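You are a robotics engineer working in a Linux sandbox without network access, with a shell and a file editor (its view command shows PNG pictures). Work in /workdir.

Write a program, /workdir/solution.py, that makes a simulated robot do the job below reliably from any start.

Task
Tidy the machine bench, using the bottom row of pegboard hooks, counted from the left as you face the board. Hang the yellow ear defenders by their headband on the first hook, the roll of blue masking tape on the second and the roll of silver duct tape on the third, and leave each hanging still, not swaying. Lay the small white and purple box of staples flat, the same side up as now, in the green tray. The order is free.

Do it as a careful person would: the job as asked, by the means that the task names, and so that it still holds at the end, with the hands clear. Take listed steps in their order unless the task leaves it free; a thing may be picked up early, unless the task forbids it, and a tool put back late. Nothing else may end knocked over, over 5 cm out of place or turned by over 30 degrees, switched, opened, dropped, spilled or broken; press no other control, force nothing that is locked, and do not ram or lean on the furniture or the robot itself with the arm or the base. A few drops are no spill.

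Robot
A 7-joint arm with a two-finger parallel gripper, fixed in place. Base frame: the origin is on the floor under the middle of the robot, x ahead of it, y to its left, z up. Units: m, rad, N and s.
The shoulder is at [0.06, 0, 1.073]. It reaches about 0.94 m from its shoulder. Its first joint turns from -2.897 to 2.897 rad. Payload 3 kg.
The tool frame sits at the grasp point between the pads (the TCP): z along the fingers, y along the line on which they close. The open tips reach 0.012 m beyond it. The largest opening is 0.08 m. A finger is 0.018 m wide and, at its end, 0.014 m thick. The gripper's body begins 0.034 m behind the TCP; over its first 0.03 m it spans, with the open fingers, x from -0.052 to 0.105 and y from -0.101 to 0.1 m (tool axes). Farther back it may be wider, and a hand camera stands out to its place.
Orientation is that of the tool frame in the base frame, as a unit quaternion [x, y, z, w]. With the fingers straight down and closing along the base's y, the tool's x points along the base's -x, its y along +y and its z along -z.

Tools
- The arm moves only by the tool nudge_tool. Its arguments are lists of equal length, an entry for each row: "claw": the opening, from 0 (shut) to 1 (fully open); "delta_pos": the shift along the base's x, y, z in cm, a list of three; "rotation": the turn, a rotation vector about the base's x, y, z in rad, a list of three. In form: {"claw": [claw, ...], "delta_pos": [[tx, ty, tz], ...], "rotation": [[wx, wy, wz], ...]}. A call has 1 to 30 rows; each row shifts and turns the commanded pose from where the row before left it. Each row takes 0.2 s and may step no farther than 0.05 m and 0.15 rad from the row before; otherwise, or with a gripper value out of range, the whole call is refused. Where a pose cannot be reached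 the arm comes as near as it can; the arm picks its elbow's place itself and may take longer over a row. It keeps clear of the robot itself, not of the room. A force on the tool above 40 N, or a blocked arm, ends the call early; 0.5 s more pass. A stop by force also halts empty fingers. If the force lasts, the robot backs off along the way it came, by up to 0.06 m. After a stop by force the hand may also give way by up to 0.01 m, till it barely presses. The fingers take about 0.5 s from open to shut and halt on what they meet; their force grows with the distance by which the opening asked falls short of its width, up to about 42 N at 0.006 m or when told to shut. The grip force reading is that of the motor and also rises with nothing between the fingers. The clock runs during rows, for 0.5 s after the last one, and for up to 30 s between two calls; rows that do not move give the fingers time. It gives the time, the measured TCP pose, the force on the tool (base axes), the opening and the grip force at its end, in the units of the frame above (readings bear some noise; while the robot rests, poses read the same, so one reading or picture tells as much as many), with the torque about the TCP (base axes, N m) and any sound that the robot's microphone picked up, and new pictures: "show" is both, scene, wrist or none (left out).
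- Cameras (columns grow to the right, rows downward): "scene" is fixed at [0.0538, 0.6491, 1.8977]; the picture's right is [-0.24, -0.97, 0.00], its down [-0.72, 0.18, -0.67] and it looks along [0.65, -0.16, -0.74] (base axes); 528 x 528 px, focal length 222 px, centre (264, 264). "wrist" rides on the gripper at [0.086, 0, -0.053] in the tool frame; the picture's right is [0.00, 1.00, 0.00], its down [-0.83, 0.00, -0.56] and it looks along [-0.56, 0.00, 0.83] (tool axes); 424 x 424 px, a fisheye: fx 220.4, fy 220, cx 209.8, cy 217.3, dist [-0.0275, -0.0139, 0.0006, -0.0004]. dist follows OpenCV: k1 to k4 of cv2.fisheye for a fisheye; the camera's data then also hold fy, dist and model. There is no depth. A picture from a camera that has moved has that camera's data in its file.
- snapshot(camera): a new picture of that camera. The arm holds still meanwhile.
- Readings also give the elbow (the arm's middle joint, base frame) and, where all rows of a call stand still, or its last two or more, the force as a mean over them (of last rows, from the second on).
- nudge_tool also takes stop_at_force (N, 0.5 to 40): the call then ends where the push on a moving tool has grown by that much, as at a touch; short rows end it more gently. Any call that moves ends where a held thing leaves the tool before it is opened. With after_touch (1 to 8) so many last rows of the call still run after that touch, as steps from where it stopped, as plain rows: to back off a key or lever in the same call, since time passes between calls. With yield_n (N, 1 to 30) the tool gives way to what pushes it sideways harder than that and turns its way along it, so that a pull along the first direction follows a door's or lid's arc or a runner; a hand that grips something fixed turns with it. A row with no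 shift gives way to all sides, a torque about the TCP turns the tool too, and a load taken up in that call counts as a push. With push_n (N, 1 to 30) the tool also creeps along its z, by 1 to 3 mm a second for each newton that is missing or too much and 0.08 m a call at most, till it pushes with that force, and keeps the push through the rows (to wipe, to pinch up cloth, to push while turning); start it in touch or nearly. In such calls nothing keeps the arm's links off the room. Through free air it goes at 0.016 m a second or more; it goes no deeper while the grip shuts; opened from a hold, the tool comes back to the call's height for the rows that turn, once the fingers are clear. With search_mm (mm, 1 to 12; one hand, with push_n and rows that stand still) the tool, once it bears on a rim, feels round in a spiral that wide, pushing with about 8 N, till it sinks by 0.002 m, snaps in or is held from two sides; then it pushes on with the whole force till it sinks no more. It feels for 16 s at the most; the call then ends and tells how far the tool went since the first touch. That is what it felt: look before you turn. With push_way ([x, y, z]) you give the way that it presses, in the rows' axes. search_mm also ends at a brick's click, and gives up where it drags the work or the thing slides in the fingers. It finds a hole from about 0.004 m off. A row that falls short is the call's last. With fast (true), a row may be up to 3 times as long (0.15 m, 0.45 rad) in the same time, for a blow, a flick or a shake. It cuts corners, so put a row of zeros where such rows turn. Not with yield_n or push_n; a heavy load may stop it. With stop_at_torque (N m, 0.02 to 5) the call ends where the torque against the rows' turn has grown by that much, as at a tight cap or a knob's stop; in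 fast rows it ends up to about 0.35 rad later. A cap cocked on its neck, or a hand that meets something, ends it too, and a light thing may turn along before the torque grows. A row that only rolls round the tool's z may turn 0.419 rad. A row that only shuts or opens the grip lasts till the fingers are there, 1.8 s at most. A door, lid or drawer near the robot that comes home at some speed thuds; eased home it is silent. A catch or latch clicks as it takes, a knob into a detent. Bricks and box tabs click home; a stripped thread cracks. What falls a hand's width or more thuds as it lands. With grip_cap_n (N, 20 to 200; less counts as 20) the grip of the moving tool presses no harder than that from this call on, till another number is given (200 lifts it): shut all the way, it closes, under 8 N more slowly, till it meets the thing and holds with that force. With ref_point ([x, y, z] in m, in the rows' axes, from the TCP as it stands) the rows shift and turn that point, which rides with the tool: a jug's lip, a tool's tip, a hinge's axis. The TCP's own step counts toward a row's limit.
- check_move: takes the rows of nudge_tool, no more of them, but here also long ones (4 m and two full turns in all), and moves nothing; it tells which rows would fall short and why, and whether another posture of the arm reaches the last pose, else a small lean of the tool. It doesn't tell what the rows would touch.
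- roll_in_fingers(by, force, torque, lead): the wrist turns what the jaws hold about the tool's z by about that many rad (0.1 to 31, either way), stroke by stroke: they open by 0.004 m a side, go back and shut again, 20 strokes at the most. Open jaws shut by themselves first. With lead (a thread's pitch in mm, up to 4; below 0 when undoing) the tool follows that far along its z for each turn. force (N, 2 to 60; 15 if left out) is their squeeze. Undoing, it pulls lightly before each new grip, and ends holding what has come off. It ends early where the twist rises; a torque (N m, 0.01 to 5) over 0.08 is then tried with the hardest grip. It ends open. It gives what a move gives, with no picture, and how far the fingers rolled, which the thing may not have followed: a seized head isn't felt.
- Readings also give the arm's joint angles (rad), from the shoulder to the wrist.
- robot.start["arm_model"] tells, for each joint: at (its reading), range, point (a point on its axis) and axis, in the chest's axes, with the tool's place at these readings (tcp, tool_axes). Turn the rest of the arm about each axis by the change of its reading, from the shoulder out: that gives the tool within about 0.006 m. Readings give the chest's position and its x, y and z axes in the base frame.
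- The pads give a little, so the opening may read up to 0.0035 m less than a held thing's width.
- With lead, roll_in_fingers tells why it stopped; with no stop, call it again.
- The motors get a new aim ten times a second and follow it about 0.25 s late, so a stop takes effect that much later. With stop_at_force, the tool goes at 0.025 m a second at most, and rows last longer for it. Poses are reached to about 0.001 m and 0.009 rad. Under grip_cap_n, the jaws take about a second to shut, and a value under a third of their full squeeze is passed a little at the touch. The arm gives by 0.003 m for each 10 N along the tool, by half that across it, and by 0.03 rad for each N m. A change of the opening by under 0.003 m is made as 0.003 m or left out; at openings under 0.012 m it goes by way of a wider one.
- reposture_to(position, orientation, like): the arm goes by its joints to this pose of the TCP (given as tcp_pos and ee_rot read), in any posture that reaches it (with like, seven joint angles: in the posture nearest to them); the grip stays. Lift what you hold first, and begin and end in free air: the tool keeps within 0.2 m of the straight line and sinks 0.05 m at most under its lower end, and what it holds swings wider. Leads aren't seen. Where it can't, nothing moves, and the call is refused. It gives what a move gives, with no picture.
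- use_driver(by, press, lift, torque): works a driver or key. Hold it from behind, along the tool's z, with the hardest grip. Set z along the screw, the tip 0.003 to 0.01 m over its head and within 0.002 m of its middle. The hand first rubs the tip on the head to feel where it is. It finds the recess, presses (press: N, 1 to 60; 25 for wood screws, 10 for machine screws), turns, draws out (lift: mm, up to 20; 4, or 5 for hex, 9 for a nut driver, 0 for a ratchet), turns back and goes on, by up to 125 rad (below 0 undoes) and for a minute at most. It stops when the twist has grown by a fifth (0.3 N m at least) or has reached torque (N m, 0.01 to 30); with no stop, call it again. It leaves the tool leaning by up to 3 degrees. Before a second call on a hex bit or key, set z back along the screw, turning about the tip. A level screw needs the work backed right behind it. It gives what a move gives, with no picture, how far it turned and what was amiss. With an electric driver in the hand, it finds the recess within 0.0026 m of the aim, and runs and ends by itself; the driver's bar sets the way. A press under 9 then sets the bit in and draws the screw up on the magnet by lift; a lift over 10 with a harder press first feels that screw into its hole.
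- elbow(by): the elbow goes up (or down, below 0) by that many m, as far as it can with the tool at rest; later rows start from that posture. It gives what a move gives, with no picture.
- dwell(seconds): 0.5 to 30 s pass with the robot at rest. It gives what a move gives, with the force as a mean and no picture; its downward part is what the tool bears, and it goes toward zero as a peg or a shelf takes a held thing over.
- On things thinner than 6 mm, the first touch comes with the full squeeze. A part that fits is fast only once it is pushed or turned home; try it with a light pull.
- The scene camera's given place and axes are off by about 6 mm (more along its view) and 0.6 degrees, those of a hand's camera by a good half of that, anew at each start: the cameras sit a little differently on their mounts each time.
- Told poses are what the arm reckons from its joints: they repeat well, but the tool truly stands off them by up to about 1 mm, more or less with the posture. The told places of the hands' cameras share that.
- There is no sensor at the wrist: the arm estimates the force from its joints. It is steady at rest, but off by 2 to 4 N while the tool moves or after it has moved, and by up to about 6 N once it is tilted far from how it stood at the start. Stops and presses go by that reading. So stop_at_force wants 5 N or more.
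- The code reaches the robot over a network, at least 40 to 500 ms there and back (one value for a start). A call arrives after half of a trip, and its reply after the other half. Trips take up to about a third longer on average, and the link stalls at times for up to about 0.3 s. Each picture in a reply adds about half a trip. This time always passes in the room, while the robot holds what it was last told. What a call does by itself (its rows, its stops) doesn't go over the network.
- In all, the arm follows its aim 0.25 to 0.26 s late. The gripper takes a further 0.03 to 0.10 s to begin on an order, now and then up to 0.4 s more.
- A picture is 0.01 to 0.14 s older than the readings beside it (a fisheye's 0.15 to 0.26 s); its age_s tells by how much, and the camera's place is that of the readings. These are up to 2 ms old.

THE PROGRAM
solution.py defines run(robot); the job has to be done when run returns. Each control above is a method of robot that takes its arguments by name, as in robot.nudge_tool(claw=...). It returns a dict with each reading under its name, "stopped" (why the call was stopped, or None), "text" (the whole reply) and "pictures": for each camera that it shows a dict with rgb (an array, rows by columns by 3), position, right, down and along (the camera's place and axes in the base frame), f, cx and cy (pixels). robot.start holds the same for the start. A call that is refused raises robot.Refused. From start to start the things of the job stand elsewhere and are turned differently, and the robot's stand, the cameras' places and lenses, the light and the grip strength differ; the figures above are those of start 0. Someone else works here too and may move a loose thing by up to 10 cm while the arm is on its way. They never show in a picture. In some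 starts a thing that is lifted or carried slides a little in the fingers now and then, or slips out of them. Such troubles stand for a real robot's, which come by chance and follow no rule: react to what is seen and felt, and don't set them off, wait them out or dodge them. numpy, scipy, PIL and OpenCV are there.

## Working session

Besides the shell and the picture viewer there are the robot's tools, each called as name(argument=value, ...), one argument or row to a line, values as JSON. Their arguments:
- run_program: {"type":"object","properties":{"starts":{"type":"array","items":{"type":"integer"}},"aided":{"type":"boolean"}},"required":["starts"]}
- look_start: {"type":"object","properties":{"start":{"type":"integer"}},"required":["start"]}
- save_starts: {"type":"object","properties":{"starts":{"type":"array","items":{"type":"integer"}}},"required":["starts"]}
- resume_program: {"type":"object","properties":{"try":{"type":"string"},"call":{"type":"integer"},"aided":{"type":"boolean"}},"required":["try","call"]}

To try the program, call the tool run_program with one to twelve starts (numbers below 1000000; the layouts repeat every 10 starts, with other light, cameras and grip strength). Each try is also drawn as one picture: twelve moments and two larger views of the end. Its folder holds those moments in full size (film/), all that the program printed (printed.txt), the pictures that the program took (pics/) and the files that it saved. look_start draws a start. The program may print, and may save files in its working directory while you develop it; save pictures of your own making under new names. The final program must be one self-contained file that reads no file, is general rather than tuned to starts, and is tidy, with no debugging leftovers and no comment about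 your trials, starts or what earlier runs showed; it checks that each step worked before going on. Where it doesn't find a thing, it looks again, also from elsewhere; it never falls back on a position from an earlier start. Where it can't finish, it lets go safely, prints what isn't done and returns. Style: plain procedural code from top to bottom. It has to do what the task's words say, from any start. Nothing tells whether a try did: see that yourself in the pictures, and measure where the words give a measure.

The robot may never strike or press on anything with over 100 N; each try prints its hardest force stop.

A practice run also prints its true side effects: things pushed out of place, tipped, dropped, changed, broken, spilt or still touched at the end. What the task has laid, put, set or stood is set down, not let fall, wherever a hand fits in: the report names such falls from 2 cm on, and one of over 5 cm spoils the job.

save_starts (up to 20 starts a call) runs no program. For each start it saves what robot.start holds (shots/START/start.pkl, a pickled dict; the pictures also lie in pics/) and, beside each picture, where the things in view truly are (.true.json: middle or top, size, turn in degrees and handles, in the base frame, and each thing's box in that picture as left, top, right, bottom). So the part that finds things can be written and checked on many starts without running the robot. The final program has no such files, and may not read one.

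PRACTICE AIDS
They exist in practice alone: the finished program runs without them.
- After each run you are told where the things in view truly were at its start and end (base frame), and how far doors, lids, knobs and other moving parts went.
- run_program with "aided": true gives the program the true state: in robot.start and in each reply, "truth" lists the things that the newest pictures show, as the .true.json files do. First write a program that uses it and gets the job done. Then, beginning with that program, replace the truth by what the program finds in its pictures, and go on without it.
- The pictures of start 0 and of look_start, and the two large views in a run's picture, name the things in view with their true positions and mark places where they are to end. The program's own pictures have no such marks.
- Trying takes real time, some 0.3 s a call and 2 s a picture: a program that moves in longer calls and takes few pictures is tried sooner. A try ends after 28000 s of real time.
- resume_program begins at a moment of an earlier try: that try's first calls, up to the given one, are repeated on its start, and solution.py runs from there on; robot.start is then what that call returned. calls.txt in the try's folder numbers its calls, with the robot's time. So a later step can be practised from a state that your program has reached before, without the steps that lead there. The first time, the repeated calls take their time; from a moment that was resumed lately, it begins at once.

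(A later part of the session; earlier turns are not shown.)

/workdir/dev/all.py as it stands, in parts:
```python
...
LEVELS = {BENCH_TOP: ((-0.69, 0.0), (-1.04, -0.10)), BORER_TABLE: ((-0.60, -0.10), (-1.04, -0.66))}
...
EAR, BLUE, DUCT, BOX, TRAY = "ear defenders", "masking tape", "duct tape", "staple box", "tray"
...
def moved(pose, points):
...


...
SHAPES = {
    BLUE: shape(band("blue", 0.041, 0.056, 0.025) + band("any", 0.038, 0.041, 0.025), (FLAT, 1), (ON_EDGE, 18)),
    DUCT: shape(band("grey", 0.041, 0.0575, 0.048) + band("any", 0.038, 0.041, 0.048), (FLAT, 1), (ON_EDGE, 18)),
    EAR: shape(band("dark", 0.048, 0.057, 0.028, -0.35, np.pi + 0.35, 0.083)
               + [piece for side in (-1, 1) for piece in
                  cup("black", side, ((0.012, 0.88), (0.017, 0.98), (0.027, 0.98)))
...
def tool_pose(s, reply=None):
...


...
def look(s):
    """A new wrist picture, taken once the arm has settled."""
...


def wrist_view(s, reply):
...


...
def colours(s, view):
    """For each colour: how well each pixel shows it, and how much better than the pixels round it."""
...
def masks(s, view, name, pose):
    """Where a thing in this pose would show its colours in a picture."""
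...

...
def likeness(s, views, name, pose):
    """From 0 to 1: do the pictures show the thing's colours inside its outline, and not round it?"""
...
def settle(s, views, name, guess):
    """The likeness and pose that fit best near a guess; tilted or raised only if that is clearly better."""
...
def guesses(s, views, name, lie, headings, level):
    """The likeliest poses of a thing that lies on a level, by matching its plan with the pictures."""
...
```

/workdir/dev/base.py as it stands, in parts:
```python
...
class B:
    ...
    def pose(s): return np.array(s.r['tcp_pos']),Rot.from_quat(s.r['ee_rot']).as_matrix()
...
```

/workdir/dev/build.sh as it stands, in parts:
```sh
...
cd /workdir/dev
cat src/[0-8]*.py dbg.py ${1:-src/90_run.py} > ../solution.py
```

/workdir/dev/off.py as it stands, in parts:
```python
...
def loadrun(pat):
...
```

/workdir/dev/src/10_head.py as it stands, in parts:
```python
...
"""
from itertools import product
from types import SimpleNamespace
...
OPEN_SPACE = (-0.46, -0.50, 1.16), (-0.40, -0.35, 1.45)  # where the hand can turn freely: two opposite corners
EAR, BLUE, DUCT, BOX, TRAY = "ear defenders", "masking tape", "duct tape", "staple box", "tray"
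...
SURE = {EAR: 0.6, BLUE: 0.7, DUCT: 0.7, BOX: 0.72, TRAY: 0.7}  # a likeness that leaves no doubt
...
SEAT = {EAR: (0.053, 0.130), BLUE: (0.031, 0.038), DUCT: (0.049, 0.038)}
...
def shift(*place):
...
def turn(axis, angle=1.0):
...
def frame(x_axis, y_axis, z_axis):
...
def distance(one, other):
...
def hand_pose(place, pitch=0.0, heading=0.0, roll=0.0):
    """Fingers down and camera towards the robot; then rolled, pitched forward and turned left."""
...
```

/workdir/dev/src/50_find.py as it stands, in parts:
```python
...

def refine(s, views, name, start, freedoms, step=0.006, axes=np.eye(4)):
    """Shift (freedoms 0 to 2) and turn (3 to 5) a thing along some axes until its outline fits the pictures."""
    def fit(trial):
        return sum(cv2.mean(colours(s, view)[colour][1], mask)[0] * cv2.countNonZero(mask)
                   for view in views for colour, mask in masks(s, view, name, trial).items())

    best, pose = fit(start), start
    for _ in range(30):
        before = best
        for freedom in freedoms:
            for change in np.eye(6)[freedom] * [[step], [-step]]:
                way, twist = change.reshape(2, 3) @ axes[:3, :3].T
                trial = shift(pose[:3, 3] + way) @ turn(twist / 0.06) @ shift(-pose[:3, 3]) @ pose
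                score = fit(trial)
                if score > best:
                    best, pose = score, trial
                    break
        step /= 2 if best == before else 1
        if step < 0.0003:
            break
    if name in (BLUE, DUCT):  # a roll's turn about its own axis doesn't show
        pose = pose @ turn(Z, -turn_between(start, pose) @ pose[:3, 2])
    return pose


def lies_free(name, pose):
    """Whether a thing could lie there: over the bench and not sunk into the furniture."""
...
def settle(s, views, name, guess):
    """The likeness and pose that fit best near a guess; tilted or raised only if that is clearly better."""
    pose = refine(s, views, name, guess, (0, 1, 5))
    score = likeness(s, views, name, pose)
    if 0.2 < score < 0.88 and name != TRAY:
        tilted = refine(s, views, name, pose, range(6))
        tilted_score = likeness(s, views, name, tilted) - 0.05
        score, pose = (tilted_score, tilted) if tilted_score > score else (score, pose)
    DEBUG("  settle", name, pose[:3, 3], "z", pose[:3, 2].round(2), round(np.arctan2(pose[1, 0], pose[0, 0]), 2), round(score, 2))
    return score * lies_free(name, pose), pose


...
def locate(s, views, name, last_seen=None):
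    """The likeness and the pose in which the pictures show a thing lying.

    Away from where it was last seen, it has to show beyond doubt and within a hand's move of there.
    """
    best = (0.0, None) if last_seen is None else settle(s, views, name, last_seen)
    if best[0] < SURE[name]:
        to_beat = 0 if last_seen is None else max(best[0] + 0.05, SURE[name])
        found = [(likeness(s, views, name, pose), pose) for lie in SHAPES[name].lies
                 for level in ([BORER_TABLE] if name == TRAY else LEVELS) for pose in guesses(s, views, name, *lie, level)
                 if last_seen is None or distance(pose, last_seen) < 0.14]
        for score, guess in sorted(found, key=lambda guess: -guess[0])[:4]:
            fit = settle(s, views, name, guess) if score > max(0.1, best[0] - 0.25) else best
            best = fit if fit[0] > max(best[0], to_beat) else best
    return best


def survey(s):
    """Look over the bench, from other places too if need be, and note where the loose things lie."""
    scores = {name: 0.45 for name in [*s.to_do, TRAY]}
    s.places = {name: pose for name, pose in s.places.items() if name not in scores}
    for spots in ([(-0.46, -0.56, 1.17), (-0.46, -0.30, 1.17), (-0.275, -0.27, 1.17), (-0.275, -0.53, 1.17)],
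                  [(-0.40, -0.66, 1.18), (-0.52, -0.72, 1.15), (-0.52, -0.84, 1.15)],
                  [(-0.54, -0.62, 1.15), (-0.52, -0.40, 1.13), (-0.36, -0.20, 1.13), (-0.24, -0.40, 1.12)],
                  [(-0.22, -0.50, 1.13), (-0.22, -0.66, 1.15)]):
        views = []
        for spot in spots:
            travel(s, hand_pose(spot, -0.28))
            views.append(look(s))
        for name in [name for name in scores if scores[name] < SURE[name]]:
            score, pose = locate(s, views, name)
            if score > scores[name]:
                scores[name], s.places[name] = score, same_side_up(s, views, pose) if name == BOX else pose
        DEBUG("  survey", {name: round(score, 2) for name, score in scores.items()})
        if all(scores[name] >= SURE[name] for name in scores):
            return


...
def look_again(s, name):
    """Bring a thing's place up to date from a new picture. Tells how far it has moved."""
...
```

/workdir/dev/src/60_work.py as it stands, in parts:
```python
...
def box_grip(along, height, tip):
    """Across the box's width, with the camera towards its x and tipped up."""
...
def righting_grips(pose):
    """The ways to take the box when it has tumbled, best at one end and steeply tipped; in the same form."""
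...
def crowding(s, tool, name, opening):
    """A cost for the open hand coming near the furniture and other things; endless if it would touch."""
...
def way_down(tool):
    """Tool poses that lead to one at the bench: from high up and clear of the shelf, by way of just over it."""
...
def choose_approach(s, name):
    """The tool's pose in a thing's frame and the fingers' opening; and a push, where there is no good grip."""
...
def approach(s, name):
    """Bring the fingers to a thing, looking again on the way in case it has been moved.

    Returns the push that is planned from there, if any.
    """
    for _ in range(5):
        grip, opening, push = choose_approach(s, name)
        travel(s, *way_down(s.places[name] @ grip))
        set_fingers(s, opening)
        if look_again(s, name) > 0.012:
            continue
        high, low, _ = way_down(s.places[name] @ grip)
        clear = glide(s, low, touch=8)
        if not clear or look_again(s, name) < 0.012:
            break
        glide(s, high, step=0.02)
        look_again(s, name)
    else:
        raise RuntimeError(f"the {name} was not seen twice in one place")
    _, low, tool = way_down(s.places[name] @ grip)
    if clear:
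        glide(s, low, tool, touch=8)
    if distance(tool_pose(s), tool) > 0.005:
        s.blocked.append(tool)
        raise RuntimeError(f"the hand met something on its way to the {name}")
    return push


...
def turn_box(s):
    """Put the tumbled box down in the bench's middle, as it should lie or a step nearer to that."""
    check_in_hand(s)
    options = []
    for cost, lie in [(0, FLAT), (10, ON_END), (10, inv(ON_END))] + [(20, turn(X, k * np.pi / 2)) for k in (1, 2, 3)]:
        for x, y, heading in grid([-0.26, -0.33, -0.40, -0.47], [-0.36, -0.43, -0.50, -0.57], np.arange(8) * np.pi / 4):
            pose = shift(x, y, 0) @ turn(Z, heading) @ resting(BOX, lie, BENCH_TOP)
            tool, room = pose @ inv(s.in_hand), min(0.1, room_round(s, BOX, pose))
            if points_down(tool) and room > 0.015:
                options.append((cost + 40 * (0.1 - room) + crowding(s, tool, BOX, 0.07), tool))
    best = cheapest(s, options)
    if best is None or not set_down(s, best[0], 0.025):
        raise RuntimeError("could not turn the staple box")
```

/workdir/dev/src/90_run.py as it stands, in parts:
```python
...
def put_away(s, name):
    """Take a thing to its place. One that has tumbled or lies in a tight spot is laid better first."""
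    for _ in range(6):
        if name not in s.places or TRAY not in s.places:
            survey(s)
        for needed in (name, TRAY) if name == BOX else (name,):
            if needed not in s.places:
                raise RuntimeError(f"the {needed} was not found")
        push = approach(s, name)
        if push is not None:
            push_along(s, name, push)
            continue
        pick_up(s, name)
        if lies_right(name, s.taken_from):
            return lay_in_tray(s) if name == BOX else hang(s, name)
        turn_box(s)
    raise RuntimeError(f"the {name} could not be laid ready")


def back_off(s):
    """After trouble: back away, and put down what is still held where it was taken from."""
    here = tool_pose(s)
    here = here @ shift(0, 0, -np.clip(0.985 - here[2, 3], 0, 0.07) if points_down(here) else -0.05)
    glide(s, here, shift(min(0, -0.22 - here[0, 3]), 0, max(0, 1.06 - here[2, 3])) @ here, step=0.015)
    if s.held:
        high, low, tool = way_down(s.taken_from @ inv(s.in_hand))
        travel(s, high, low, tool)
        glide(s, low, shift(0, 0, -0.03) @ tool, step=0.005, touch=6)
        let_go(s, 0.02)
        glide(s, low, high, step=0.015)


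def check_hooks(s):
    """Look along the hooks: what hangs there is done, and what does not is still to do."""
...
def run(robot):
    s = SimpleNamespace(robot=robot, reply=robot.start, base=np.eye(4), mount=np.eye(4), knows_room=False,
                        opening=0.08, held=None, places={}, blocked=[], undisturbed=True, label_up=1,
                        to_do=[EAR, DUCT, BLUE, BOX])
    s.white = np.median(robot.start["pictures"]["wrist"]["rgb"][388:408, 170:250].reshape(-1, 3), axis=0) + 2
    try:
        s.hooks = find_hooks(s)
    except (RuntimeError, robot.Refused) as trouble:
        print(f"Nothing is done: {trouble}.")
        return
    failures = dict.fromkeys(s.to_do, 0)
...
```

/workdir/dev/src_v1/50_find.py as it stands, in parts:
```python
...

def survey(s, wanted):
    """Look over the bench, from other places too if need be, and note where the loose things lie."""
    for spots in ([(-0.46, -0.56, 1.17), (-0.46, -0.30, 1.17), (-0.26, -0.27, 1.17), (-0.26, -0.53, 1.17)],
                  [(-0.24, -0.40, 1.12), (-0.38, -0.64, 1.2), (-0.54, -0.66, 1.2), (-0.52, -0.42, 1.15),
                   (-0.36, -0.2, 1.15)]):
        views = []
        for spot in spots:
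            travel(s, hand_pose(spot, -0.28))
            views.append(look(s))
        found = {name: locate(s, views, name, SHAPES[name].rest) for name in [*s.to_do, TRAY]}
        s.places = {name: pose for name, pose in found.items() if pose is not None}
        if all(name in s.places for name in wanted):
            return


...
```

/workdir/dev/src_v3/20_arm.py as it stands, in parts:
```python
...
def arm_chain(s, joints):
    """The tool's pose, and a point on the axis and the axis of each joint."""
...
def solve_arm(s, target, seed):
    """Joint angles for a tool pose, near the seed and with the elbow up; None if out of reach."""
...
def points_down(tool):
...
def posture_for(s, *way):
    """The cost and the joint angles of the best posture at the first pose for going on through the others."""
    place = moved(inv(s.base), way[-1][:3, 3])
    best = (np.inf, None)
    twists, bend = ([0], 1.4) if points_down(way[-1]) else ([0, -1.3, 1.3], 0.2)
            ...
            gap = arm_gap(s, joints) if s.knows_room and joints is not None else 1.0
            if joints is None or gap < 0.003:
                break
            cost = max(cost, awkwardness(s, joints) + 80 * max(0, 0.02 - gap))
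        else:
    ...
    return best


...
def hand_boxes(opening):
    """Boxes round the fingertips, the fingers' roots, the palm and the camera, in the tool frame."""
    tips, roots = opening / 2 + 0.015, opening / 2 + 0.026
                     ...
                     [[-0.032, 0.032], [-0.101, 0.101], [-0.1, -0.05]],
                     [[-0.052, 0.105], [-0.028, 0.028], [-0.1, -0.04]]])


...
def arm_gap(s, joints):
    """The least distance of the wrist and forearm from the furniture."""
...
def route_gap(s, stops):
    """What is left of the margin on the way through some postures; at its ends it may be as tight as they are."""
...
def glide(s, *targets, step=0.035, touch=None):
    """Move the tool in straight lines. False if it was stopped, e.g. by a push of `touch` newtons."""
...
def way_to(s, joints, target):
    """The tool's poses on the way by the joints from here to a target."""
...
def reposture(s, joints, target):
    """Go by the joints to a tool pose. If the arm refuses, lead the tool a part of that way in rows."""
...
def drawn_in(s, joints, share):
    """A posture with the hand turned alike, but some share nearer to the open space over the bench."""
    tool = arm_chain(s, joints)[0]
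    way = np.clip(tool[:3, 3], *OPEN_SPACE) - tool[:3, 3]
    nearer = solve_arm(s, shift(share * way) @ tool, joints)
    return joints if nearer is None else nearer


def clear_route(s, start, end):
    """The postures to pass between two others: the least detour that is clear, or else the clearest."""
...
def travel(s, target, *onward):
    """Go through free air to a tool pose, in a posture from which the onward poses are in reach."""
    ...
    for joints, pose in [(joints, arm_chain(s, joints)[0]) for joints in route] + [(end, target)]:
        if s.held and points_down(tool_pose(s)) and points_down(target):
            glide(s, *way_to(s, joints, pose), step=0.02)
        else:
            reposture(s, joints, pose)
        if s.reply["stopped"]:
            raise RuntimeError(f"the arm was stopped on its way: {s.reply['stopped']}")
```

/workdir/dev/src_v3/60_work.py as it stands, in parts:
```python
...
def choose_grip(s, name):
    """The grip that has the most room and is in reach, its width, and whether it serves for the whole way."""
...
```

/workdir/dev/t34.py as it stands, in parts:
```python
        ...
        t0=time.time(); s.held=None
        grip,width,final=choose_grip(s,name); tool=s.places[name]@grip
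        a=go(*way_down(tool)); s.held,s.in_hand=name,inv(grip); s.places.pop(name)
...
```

```bash
cd /workdir/dev; cat > t39.py <<'E'
# purple share inside the box's silhouette for true and false fits
from tr import *
import off; off.DEBUG=lambda *a:None
def groups(pat):
    for d in sorted(glob.glob('/workdir/runs/'+pat)):
        s,log=loadrun(d.split('/')[-1]); s.base=log[-1]['base']; s.mount=log[-1]['mount']
        idx=[i for i,l in enumerate(log) if l.get('pictures') and np.allclose(l['base'],s.base) and np.abs(tool_pose(s,l)[:3,3]-(-0.46,-0.56,1.17)).max()<0.003]
        for i in idx:
            L=[l for l in log[i:i+12] if l.get('pictures')][:4]; s.reply=L[-1]
            yield d.split('/')[-1],i+1,s,L
def purple_share(s,views,P):
    a=b=0
    for v in views:
        m=masks(s,v,BOX,P)['grey']; a+=(colours(s,v)['purple'][0]*m).sum(); b+=(v.seen*m).sum()
    return a/max(b,1)
if __name__=='__main__':
  seen=set()
  for run,i,s,L in groups(sys.argv[1]):
    t=[t for l in L for t in l.get('truth',[]) if t['name']=='staple box' and 'centre' in t]
    key=(run,t and tuple(np.round(t[-1]['centre'],2)) or 0)
    if key in seen: continue
    seen.add(key)
    views=[wrist_view(s,l) for l in L]; c=moved(s.base,t[-1]['centre']) if t else np.zeros(3)
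    found=sorted([(likeness(s,views,BOX,p),p) for lie in SHAPES[BOX].lies for lv in LEVELS for p in guesses(s,views,BOX,*lie,lv)],key=lambda g:-g[0])
    true=[g for g in found if np.linalg.norm(g[1][:3,3]-c)<0.05][:1]; false=[g for g in found if np.linalg.norm(g[1][:3,3]-c)>0.12][:2]
    out=[]
    for g in true+false:
        sc,P=settle(s,views,BOX,g[1]); out.append(f'{"T" if true and g is true[0] else "F"} {sc:.2f} p{purple_share(s,views,P):.3f} {P[:3,3].round(2)}')
    print(run[-8:],i,'tilt',t and t[-1]['tilt'],' | '.join(out),flush=True)
E
(timeout 550 python3 t39.py '018_*' > o1.txt 2>&1 & timeout 550 python3 t39.py '019_*' > o2.txt 2>&1; wait); cat o1.txt o2.txt
```

```text
8_start0 16 tilt 0 T 0.89 p0.171 [-0.39 -0.61  0.89] | F 0.59 p0.000 [-0.49 -0.49  0.9 ] | F 0.52 p0.000 [-0.5  -0.49  0.89]
8_start0 60 tilt 0 T 0.92 p0.164 [-0.28 -0.52  0.89] | F 0.58 p0.000 [-0.48 -0.49  0.9 ] | F 0.52 p0.000 [-0.5  -0.49  0.89]
8_start1 17 tilt 0 T 0.93 p0.197 [-0.31 -0.32  0.89] | F 0.56 p0.000 [-0.5  -0.51  0.9 ] | F 0.52 p0.001 [-0.52 -0.51  0.89]
8_start2 16 tilt 0 T 0.93 p0.207 [-0.41 -0.51  0.89] | F 0.61 p0.000 [-0.55 -0.54  0.9 ] | F 0.56 p0.000 [-0.56 -0.54  0.89]
8_start2 58 tilt 20 T 0.85 p0.190 [-0.44 -0.42  0.91] | F 0.61 p0.000 [-0.57 -0.53  0.9 ] | F 0.55 p0.000 [-0.56 -0.54  0.89]
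8_start3 17 tilt 0 T 0.94 p0.183 [-0.3  -0.33  0.89] | F 0.59 p0.000 [-0.49 -0.5   0.9 ] | F 0.55 p0.000 [-0.1  -1.02  0.94]
8_start3 65 tilt 90 T 0.90 p0.185 [-0.41 -0.32  0.9 ] | F 0.57 p0.000 [-0.48 -0.5   0.9 ] | F 0.53 p0.000 [-0.11 -1.02  0.94]
8_start3 179 tilt 90 T 0.89 p0.053 [-0.4  -0.43  0.93] | F 0.48 p0.000 [-0.11 -1.01  0.94] | F 0.00 p0.000 [-0.14 -0.95  0.98]
8_start3 202 tilt 0 T 0.93 p0.218 [-0.33 -0.5   0.89] | F 0.48 p0.000 [-0.1  -1.01  0.94] | F 0.49 p0.000 [-0.14 -0.96  0.98]
8_start4 16 tilt 0 T 0.85 p0.104 [-0.08 -0.42  0.89] | F 0.54 p0.000 [-0.49 -0.53  0.9 ] | F 0.54 p0.000 [-0.44 -0.53  0.9 ]
8_start5 17 tilt 0 T 0.93 p0.195 [-0.3  -0.34  0.89] | F 0.54 p0.000 [-0.1  -1.02  0.94] | F 0.53 p0.000 [-0.11 -1.01  0.94]
8_start5 57 tilt 90 T 0.91 p0.175 [-0.34 -0.33  0.9 ] | F 0.60 p0.000 [-0.12 -1.02  0.94] | F 0.55 p0.000 [-0.12 -1.03  0.94]
8_start5 182 tilt 90 T 0.82 p0.056 [-0.47 -0.43  0.93] | F 0.55 p0.000 [-0.12 -1.01  0.94] | F 0.56 p0.000 [-0.12 -1.04  0.94]
8_start5 205 tilt 0 T 0.91 p0.176 [-0.47 -0.43  0.89] | F 0.52 p0.000 [-0.12 -1.02  0.94] | F 0.55 p0.000 [-0.12 -1.04  0.94]
_start10 17 tilt 0 T 0.90 p0.201 [-0.39 -0.61  0.89] | F 0.59 p0.000 [-0.49 -0.49  0.9 ] | F 0.53 p0.000 [-0.13 -1.02  0.98]
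_start11 19 tilt 0 T 0.93 p0.203 [-0.31 -0.32  0.89] | F 0.53 p0.001 [-0.52 -0.5   0.9 ] | F 0.47 p0.000 [-0.52 -0.5   0.89]
_start11 60 tilt 90 T 0.88 p0.195 [-0.41 -0.44  0.9 ] | F 0.53 p0.005 [-0.48 -0.58  0.89] | F 0.58 p0.005 [-0.48 -0.57  0.9 ]
_start11 82 tilt 90 F 0.00 p0.000 [-0.7  -0.9   0.94] | F 0.00 p0.019 [-0.3  -0.78  0.96]
_start12 16 tilt 0 T 0.94 p0.208 [-0.41 -0.51  0.89] | F 0.60 p0.000 [-0.54 -0.56  0.9 ] | F 0.57 p0.000 [-0.56 -0.54  0.89]
_start12 64 tilt 0 T 0.92 p0.201 [-0.45 -0.56  0.89] | F 0.60 p0.000 [-0.55 -0.45  0.9 ] | F 0.60 p0.000 [-0.55 -0.49  0.9 ]
9_start7 17 tilt 0 T 0.87 p0.180 [-0.3  -0.17  0.89] | F 0.61 p0.000 [-0.55 -0.51  0.9 ] | F 0.57 p0.000 [-0.57 -0.49  0.89]
9_start7 59 tilt 0 T 0.89 p0.187 [-0.28 -0.47  0.89] | F 0.59 p0.000 [-0.4  -0.58  0.9 ] | F 0.51 p0.000 [-0.12 -0.98  0.98]
9_start8 17 tilt 0 T 0.86 p0.204 [-0.25 -0.17  0.89] | F 0.54 p0.000 [-0.43 -0.46  0.9 ] | F 0.51 p0.000 [-0.49 -0.46  0.9 ]
9_start8 69 tilt 180 T 0.91 p0.001 [-0.21 -0.44  0.89] | F 0.53 p0.000 [-0.43 -0.46  0.9 ] | F 0.51 p0.000 [-0.49 -0.46  0.9 ]
9_start8 91 tilt 180 T 0.86 p0.000 [-0.21 -0.42  0.89] | F 0.52 p0.000 [-0.44 -0.46  0.9 ] | F 0.51 p0.000 [-0.49 -0.46  0.9 ]
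9_start8 178 tilt 90 T 0.86 p0.068 [-0.4  -0.43  0.93] | F 0.46 p0.000 [-0.68 -0.42  0.96] | F 0.00 p0.065 [-0.31 -0.78  0.96]
9_start8 240 tilt 90 T 0.94 p0.215 [-0.34 -0.28  0.9 ] | F 0.46 p0.000 [-0.69 -0.43  0.96] | F 0.36 p0.000 [-0.11 -0.99  0.94]
9_start9 16 tilt 0 T 0.93 p0.184 [-0.3  -0.21  0.89] | F 0.60 p0.000 [-0.55 -0.52  0.9 ] | F 0.50 p0.000 [-0.14 -0.97  0.98]
9_start9 56 tilt 90 T 0.91 p0.139 [-0.34 -0.38  0.9 ] | F 0.57 p0.004 [-0.59 -0.45  0.9 ] | F 0.53 p0.003 [-0.6  -0.45  0.89]
9_start9 79 tilt 90 T 0.89 p0.160 [-0.34 -0.36  0.9 ] | F 0.57 p0.004 [-0.59 -0.45  0.9 ] | F 0.54 p0.003 [-0.6  -0.45  0.89]
9_start9 173 tilt 90 T 0.82 p0.038 [-0.33 -0.5   0.93] | F 0.46 p0.000 [-0.12 -1.    0.94] | F 0.45 p0.000 [-0.13 -0.98  0.94]
9_start9 229 tilt 0 T 0.91 p0.166 [-0.47 -0.5   0.89] | F 0.47 p0.000 [-0.11 -1.    0.94] | F 0.49 p0.000 [-0.69 -0.47  0.96]
9_start9 247 tilt 0 T 0.87 p0.171 [-0.48 -0.5   0.89] | F 0.44 p0.000 [-0.11 -0.99  0.94] | F 0.50 p0.000 [-0.68 -0.47  0.97]
```

```bash
cd /workdir/dev; python3 - <<'E'
def sub(p,*pairs):
    t=open(p).read()
    for a,b in pairs:
        assert a in t,(p,a)
        t=t.replace(a,b)
    open(p,'w').write(t)
sub('src/20_arm.py',
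('''            if joints is None or gap < 0.003:
                break
''','''            if joints is None or gap < 0.003 or points_down(target) and (abs(joints[2]) > 1 or joints[5] < 0.2):
                break
'''),
('''"""Boxes round the fingertips, the fingers' roots, the palm and the camera, in the tool frame."""''','''"""Boxes round the fingertips, the fingers' roots, the palm, the camera and the flange, in the tool frame."""'''),
('''                     [[-0.052, 0.105], [-0.028, 0.028], [-0.1, -0.04]]])''','''                     [[-0.052, 0.105], [-0.028, 0.028], [-0.1, -0.04]],
                     [[-0.088, 0.044], [-0.035, 0.035], [-0.155, -0.1]]])'''),
('''    """A posture with the hand turned alike, but some share nearer to the open space over the bench."""
    tool = arm_chain(s, joints)[0]
    way = np.clip(tool[:3, 3], *OPEN_SPACE) - tool[:3, 3]
    nearer = solve_arm(s, shift(share * way) @ tool, joints)
    return joints if nearer is None else nearer
''','''    """A posture some share nearer to the open space over the bench, the hand turned alike to the room or the arm."""
    tool, (shoulder, *_), _ = arm_chain(s, joints)
    here = tool[:3, 3]
    there = here + share * (np.clip(here, *OPEN_SPACE) - here)
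    swing = np.arctan2(*(there - shoulder)[1::-1]) - np.arctan2(*(here - shoulder)[1::-1])
    nearer = [solve_arm(s, shift(there) @ turn(Z, angle) @ shift(-here) @ tool, joints) for angle in (0, swing)]
    return min((option for option in nearer if option is not None), key=partial(awkwardness, s), default=joints)
'''),
('''        if s.held and points_down(tool_pose(s)) and points_down(target):
            glide(s, *way_to(s, joints, pose), step=0.02)
        else:
            reposture(s, joints, pose)
        if s.reply["stopped"]:
            raise RuntimeError(f"the arm was stopped on its way: {s.reply['stopped']}")
''','''        gently = s.held and points_down(tool_pose(s)) and points_down(target)
        if not gently or glide(s, *way_to(s, joints, pose), step=0.02) and distance(tool_pose(s), pose) > 0.005:
            reposture(s, joints, pose)
        if s.reply["stopped"]:
            raise RuntimeError(f"the arm was stopped on its way: {s.reply['stopped']}")
'''))
sub('src/10_head.py',('from itertools','from functools import partial\nfrom itertools'))
sub('src/50_find.py',
('max(best[0] + 0.05, SURE[name])','max(best[0] + 0.15, SURE[name])'),
('''def refine(''','''def shows_purple(s, views, pose):
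    """Whether there is some of the label's purple within the outline of the box in this pose."""
    outlines = [masks(s, view, BOX, pose)["grey"] for view in views]
    purple = sum((colours(s, view)["purple"][0] * outline).sum() for view, outline in zip(views, outlines))
    return purple > 0.02 * sum((view.seen * outline).sum() for view, outline in zip(views, outlines))


def refine('''),
('''    return score * lies_free(name, pose), pose
''','''    plausible = lies_free(name, pose) and (name != BOX or score > 0.75 or shows_purple(s, views, pose))
    return score * plausible, pose
'''),
('''def survey(s):
    """Look over the bench, from other places too if need be, and note where the loose things lie."""
''','''def survey(s, wanted):
    """Look over the bench and note where the loose things lie; from more places, till the wanted ones are sure."""
'''),
('''        for spot in spots:
            travel(s, hand_pose(spot, -0.28))
            views.append(look(s))
        for name in [name for name in scores if scores[name] < SURE[name]]:
''','''        for pose in (hand_pose(spot, -0.28) for spot in spots):
            if posture_for(s, pose)[1] is not None:
                travel(s, pose)
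                views.append(look(s))
        for name in [name for name in scores if views and scores[name] < SURE[name]]:
'''),
('''        if all(scores[name] >= SURE[name] for name in scores):
            return
''','''        s.doubtful = {name for name in scores if scores[name] < SURE[name]}
        if not s.doubtful & wanted:
            return
'''))
sub('src/60_work.py',
('''        clear = glide(s, low, touch=8)
        if not clear or look_again(s, name) < 0.012:
''','''        clear = glide(s, low, touch=8)
        level_view = low[2, 0] < -0.45  # there a pale thing can't be told from the walls behind it
        if not clear or level_view or look_again(s, name) < 0.012:
'''),
('''            if points_down(tool) and room > 0.015:
                options.append((cost + 40 * (0.1 - room) + crowding(s, tool, BOX, 0.07), tool))
''','''            if points_down(tool) and room > 0.015:
                next_tool = pose @ box_grip(0, 0.005, 0.17) if cost == 0 else pose @ righting_grips(pose)[0][1]
                next_cost = min(8, posture_for(s, *way_down(next_tool))[0] + crowding(s, next_tool, BOX, 0.055))
                options.append((cost + 40 * (0.1 - room) + crowding(s, tool, BOX, 0.07) + next_cost, tool))
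'''))
sub('src/90_run.py',
('''    for _ in range(6):
        if name not in s.places or TRAY not in s.places:
            survey(s)
        for needed in (name, TRAY) if name == BOX else (name,):
            if needed not in s.places:
                raise RuntimeError(f"the {needed} was not found")
''','''    wanted = {name, TRAY} if name == BOX else {name}
    for _ in range(6):
        if wanted - set(s.places) or wanted & s.doubtful:
            survey(s, wanted)
        if wanted - set(s.places):
            raise RuntimeError(f"could not find the {' and the '.join(wanted - set(s.places))}")
'''),
('''                back_off(s)
                survey(s)
                if any(other not in s.places for other in s.to_do if other in SEAT):
                    check_hooks(s)
''','''                back_off(s)
                if name in SEAT:
                    check_hooks(s)
'''),
('places={}, blocked=[]','places={}, doubtful=set(), blocked=[]'))
sub('d_scatter_tail.py',('survey(s)','survey(s, set(s.to_do))'))
sub('off.py',('places={},','places={},doubtful=set(),'))
sub('t34.py',("grip,width,final=choose_grip(s,name)","grip,width,final=choose_approach(s,name)"))
E
cat > t40.py <<'E'
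# survey routes for the four stands
from tr import *
import off; off.DEBUG=lambda *a:None
for run in ('017_start40','018_start1','018_start2','018_start4'):
    s,log=loadrun(run); s.base=log[-1]['base']; s.mount=log[-1]['mount']; q=np.array(log[14]['joint angles']); out=[]
    for spot in [(-0.46, -0.56, 1.17), (-0.46, -0.30, 1.17), (-0.275, -0.27, 1.17), (-0.275, -0.53, 1.17),(-0.40, -0.66, 1.18), (-0.52, -0.72, 1.15), (-0.52, -0.84, 1.15),(-0.54, -0.62, 1.15), (-0.52, -0.40, 1.13), (-0.36, -0.20, 1.13), (-0.24, -0.40, 1.12),(-0.22, -0.50, 1.13), (-0.22, -0.66, 1.15),(-0.46, -0.56, 1.17)]:
        c,e=posture_for(s,hand_pose(spot,-0.28))
        if e is None: out.append('X'); continue
        try: r=clear_route(s,q,e); out.append(f'{c:.1f}/{len(r)}/{route_gap(s,[q,*r,e]):.3f}/{arm_gap(s,e):.3f}')
        except RuntimeError: out.append('NOWAY')
        q=e
    print(run,' '.join(out))
E
(python3 t40.py > o1.txt 2>&1; timeout 400 python3 t34.py 017_start40 018_start1 018_start2 018_start3 018_start4 >> o1.txt 2>&1 ) &  timeout 550 python3 t34.py 018_start5 017_start36 017_start27 019_start8 019_start9 > o2.txt 2>&1; wait; cat o1.txt o2.txt | cut -c1-230
```

```text
017_start40 0.0/0/0.026/0.231 0.0/0/0.110/0.248 0.0/0/0.005/0.070 0.0/1/0.005/0.070 0.1/0/0.005/0.130 0.1/1/0.007/0.088 NOWAY 0.1/0/0.005/0.187 0.0/0/0.071/0.282 0.1/0/0.071/0.141 0.0/0/0.004/0.024 1.0/0/-0.012/0.008 0.7/1/-0.008/
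018_start1 0.0/0/0.021/0.231 0.0/0/0.111/0.248 0.0/0/0.005/0.070 0.0/1/0.005/0.070 0.1/0/0.005/0.130 0.1/1/0.007/0.088 NOWAY 0.1/0/0.005/0.187 0.0/0/0.071/0.282 0.0/0/0.071/0.141 0.0/0/0.004/0.024 1.0/1/-0.012/0.008 X 0.0/0/0.005/
018_start2 0.0/0/0.110/0.231 0.0/0/0.111/0.248 0.0/0/0.005/0.070 0.0/1/0.005/0.070 0.1/0/0.005/0.130 0.0/1/0.006/0.088 NOWAY 0.1/0/0.005/0.187 0.0/0/0.071/0.282 0.1/0/0.071/0.141 0.0/0/0.004/0.024 1.0/0/-0.012/0.008 0.7/1/-0.008/0
018_start4 0.0/0/0.111/0.231 0.0/0/0.111/0.248 0.0/0/0.005/0.070 0.0/1/0.005/0.070 0.0/0/0.005/0.130 0.1/1/0.006/0.088 NOWAY 0.0/0/0.005/0.187 0.0/0/0.071/0.282 0.0/0/0.071/0.141 0.0/0/0.004/0.024 0.9/0/-0.012/0.008 0.7/1/-0.008/0
017_start40
  ear  None z -1.0 q[0.6, 0.1, -0.0, 1.9, 0.1, 0.9, -0.4] via1 0.005 | q[1.3, 0.1, -0.1, 1.5, -1.7, 0.5, -1.4] via1 -0.001 7
  duct None z -0.96 q[0.5, -0.4, -0.0, 2.5, 0.2, 1.3, 0.7] via1 0.001 | q[0.7, -0.1, 0.0, 1.7, 0.3, 0.3, -0.3] via1 0.004 21
  mask None z -1.0 q[1.0, -0.0, -0.0, 2.2, -0.0, 1.0, 0.4] via0 0.005 | q[0.8, -0.0, -0.0, 1.6, -1.1, -0.1, -2.0] via1 0.005 7
  stap None z -0.98 q[0.4, -0.2, 0.0, 2.4, -0.2, 0.9, 1.4] via1 0.004 | q[-0.0, -0.2, -0.0, 2.2, 0.2, 0.9, -0.9] via0 -0.010[-0.98  0.   -0.2 ][(0.01), (0.01), (0.036)] 4
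018_start1
  ear  None z -1.0 q[-0.4, 0.4, 0.0, 1.6, -0.1, 1.0, 0.6] via1 0.005 | q[0.5, 0.2, -0.1, 1.4, -1.6, 0.4, -1.5] via1 -0.001 7
  duct None z -0.96 q[-0.4, -0.3, -0.0, 2.4, 0.0, 1.4, 0.1] via1 0.012 | q[-0.3, 0.1, 0.1, 1.4, 0.6, 0.4, -0.6] via1 0.001 23
  mask None z -1.0 q[-0.1, -0.3, -0.0, 2.5, -0.0, 1.0, -1.2] via0 0.005 | q[0.1, 0.1, -0.1, 1.5, -1.0, -0.0, -2.1] via1 0.005 6
  stap None z -0.99 q[0.0, 0.1, -0.0, 2.1, 0.2, 1.0, 1.6] via1 0.005 | q[-0.9, 0.1, -0.0, 2.0, 0.2, 1.1, 1.8] via1 -0.014[0.94 0.29 0.17][(0.039), (0.054), (0.079)] 4
018_start2
  ear  None z -1.0 q[0.6, 0.1, 0.0, 1.9, -0.2, 1.1, 1.5] via1 0.005 | q[1.4, 0.2, -0.1, 1.4, -1.6, 0.5, -1.5] via1 -0.001 6
  duct None z -0.96 q[0.6, -0.7, 0.0, 2.7, 0.0, 1.5, -0.0] via1 0.006 | q[0.7, -0.1, 0.0, 1.7, 0.1, 0.3, -0.1] via1 0.001 21
  mask None z -1.0 q[1.1, -0.2, 0.0, 2.4, 0.0, 1.0, -1.2] via0 0.005 | q[1.1, 0.1, -0.1, 1.5, -1.4, 0.3, -1.7] via1 0.005 7
  stap None z -0.99 q[0.7, -0.3, -0.0, 2.4, 0.1, 1.1, 0.8] via1 0.000 | q[-0.0, -0.3, 0.0, 2.4, 0.2, 1.0, 2.0] via1 -0.013[0.94 0.29 0.17][(0.038), (0.054), (0.078)] 3
018_start3
  ear  None z -1.0 q[0.5, 0.3, -0.0, 1.7, 0.2, 1.3, -2.3] via1 0.004 | q[1.5, 0.3, -0.1, 1.3, -1.6, 0.6, -1.5] via1 -0.001 7
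  duct None z -0.96 q[0.5, -0.4, -0.0, 2.5, 0.2, 1.3, 0.6] via1 0.012 | q[0.7, -0.1, 0.0, 1.7, 0.3, 0.3, -0.3] via1 0.004 18
  mask None z -1.0 q[1.0, -0.5, -0.0, 2.6, -0.0, 1.0, -0.9] via0 0.005 | q[1.0, 0.0, -0.0, 1.5, -1.4, 0.2, -1.8] via1 0.005 6
  stap None z -0.88 q[0.7, -0.2, 0.2, 2.4, 0.7, 0.5, 2.0] via1 0.005 | q[-0.1, -0.3, -0.0, 2.4, 0.6, 0.8, 1.9] via1 -0.002[ 0.88 -0.    0.48][(0.018), (0.066), (0.067)] 3
018_start4
  ear  None z -1.0 q[-0.1, 0.0, 0.0, 2.0, -0.0, 0.9, 0.0] via1 0.005 | q[0.7, 0.2, -0.1, 1.5, -1.6, 0.6, -1.5] via1 -0.001 5
  duct None z -0.96 q[-0.1, -0.4, -0.0, 2.4, 0.1, 1.4, 0.2] via1 0.012 | q[-0.0, -0.2, 0.0, 1.8, 0.1, 0.3, -0.1] via1 0.002 10
  mask None z -1.0 q[0.4, -0.6, 0.0, 2.7, 0.0, 1.0, -1.3] via0 0.005 | q[0.3, 0.0, -0.0, 1.5, -1.4, 0.3, -1.7] via1 0.005 6
Traceback (most recent call last):
  File "/workdir/dev/t34.py", line 21, in <module>
    if name==BOX: T=place_in_tray(s); b=go(*way_down(T))+str(T[:3,0].round(2))+str([round(box_gaps(FURNITURE[7:],moved(w,hand_points(0.055))).min(),3) for w in way_down(T)])
                    ~~~~~~~~~~~~~^^^
  File "all.py", line 1168, in place_in_tray
    raise RuntimeError("there is no room for the hand in the tray")
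RuntimeError: there is no room for the hand in the tray
018_start5
  ear  None z -1.0 q[0.0, 0.4, 0.8, 1.6, -0.4, 1.5, -3.6] via2 0.003 | q[1.5, 0.3, -0.1, 1.3, -1.6, 0.6, -1.5] via1 -0.001 8
  duct None z -0.96 q[0.7, -0.3, -0.0, 2.4, 0.1, 1.4, 0.2] via1 0.012 | q[0.7, -0.1, 0.0, 1.7, 0.3, 0.3, -0.3] via1 0.001 17
  mask None z -1.0 q[1.1, -0.5, -0.0, 2.7, -0.0, 1.0, -1.1] via0 0.005 | q[1.0, 0.0, -0.0, 1.5, -1.4, 0.2, -1.8] via1 0.005 6
  stap None z -0.99 q[1.0, 0.0, -0.0, 2.1, -0.2, 1.0, -1.4] via1 0.004 | q[-0.1, -0.2, -0.0, 2.3, 0.2, 1.0, 1.9] via1 -0.015[0.94 0.29 0.17][(0.036), (0.054), (0.076)] 4
017_start36
  ear  None z -1.0 q[0.7, 0.3, 0.0, 1.7, -0.2, 1.3, -0.9] via1 0.005 | q[1.5, 0.3, -0.1, 1.3, -1.6, 0.6, 1.6] via1 -0.001 8
  duct None z -0.96 q[0.7, -0.4, -0.0, 2.4, 0.1, 1.4, 0.3] via1 0.012 | q[0.7, -0.1, 0.0, 1.7, 0.3, 0.3, -0.3] via1 0.002 18
  mask None z -1.0 q[1.1, -0.7, 0.0, 2.8, 0.0, 1.1, -1.3] via0 0.005 | q[1.0, 0.0, -0.0, 1.5, -1.4, 0.2, -1.8] via1 0.005 7
  stap None z -0.99 q[0.6, -0.2, 0.0, 2.4, -0.2, 0.9, -1.8] via1 0.005 | q[-0.1, -0.2, -0.0, 2.3, 0.2, 1.0, 1.9] via1 -0.015[0.94 0.29 0.17][(0.037), (0.054), (0.077)] 4
017_start27
  ear  None z -1.0 q[0.5, 0.0, -0.0, 2.0, -0.2, 1.1, 1.4] via0 0.000 | q[1.5, 0.3, -0.1, 1.3, -1.6, 0.6, -1.5] via1 -0.001 7
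  duct None z -0.96 q[0.5, -0.7, -0.0, 2.7, 0.2, 1.4, 0.6] via1 0.012 | q[0.7, -0.1, 0.0, 1.7, 0.3, 0.3, -0.3] via1 0.003 21
  mask None z -1.0 q[1.1, -0.7, -0.0, 2.8, -0.0, 1.0, -1.1] via0 0.005 | q[1.0, 0.0, -0.0, 1.5, -1.4, 0.2, -1.8] via1 0.005 6
  stap None z -0.99 q[1.3, 0.3, 0.0, 1.8, -0.1, 1.2, -0.8] via1 0.001 | q[-0.1, -0.2, -0.0, 2.3, 0.2, 1.0, 1.9] via1 -0.014[0.94 0.29 0.17][(0.038), (0.051), (0.079)] 3
019_start8
  ear  None z -1.0 q[0.5, 0.1, 0.0, 1.9, 0.0, 0.9, -0.1] via1 0.005 | q[1.3, 0.1, -0.1, 1.5, -1.7, 0.5, -1.4] via1 -0.001 7
  duct None z -0.96 q[0.7, -0.3, -0.0, 2.4, 0.1, 1.3, 0.4] via1 0.003 | q[0.7, -0.1, 0.0, 1.7, 0.3, 0.3, -0.3] via1 0.002 22
  mask None z -1.0 q[1.0, -0.3, 0.0, 2.5, 0.0, 1.0, -1.1] via0 0.005 | q[1.0, 0.0, -0.0, 1.5, -1.4, 0.2, -1.8] via1 0.005 6
  stap None z -0.99 q[1.2, 0.3, -0.0, 1.7, 0.2, 1.1, 1.6] via2 0.004 | q[-0.0, -0.2, 0.0, 2.2, -0.2, 1.2, -1.0] via1 -0.009[-0.94 -0.29  0.17][(0.029), (0.031), (0.065)] 4
019_start9
  ear  None z -1.0 q[-0.7, 0.3, 0.6, 1.6, -0.3, 1.4, -3.6] via2 -0.001 | q[0.7, 0.2, -0.1, 1.5, -1.6, 0.6, -1.5] via1 -0.001 8
  duct None z -0.96 q[-0.2, -0.7, 0.0, 2.7, 0.2, 1.4, 0.6] via1 0.001 | q[-0.0, -0.2, 0.0, 1.8, 0.1, 0.3, -0.1] via1 0.004 10
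  mask None z -1.0 q[0.4, -0.6, 0.0, 2.7, 0.0, 1.0, -1.4] via0 0.005 | q[0.3, 0.0, -0.0, 1.5, -1.4, 0.3, -1.7] via1 0.005 6
  stap None z -0.88 q[0.3, 0.1, -0.0, 2.1, 0.6, 0.9, 1.5] via1 0.001 | q[-0.7, -0.5, -0.1, 2.6, 0.5, 0.7, 2.0] via1 -0.001[ 0.88 -0.    0.48][(0.019), (0.068), (0.068)] 3
```

```bash
cd /workdir/dev; ls; ls src; wc -l src/*; cat build.sh
```

```text
__pycache__
all.py
base.py
build.sh
cam.py
d_scatter.py
d_scatter_tail.py
dbg.py
drv1.py
drv2.py
jars.py
kin.py
lay.py
m_scene0.png
m_scene1.png
m_wrist0.png
m_wrist1.png
mont.py
o1.txt
o2.txt
off.py
room.py
seg.sh
shapes.py
show.py
slips.py
src
src_v1
src_v2
src_v3
story.py
summ.sh
t1.py
t10.py
t11.py
t2.py
t20.py
t21.py
t22.py
t23.py
t24.py
t25.py
t26.py
t27.py
t28.py
t3.py
t30.py
t31.py
t32.py
t33.py
t34.py
t35.py
t36.py
t37.py
t38.py
t39.py
t4.py
t40.py
t5.py
t6.py
t7.py
t8.py
t9.py
tr.py
z.png
z1.png
10_head.py
15_shapes.py
20_arm.py
30_cam.py
40_board.py
50_find.py
60_work.py
90_run.py
  104 src/10_head.py
   52 src/15_shapes.py
  220 src/20_arm.py
   83 src/30_cam.py
  188 src/40_board.py
  222 src/50_find.py
  340 src/60_work.py
   83 src/90_run.py
 1292 total
#!/bin/bash
# dev build: sources + debug hooks + optional test driver
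cd /workdir/dev
cat src/[0-8]*.py dbg.py ${1:-src/90_run.py} > ../solution.py
```

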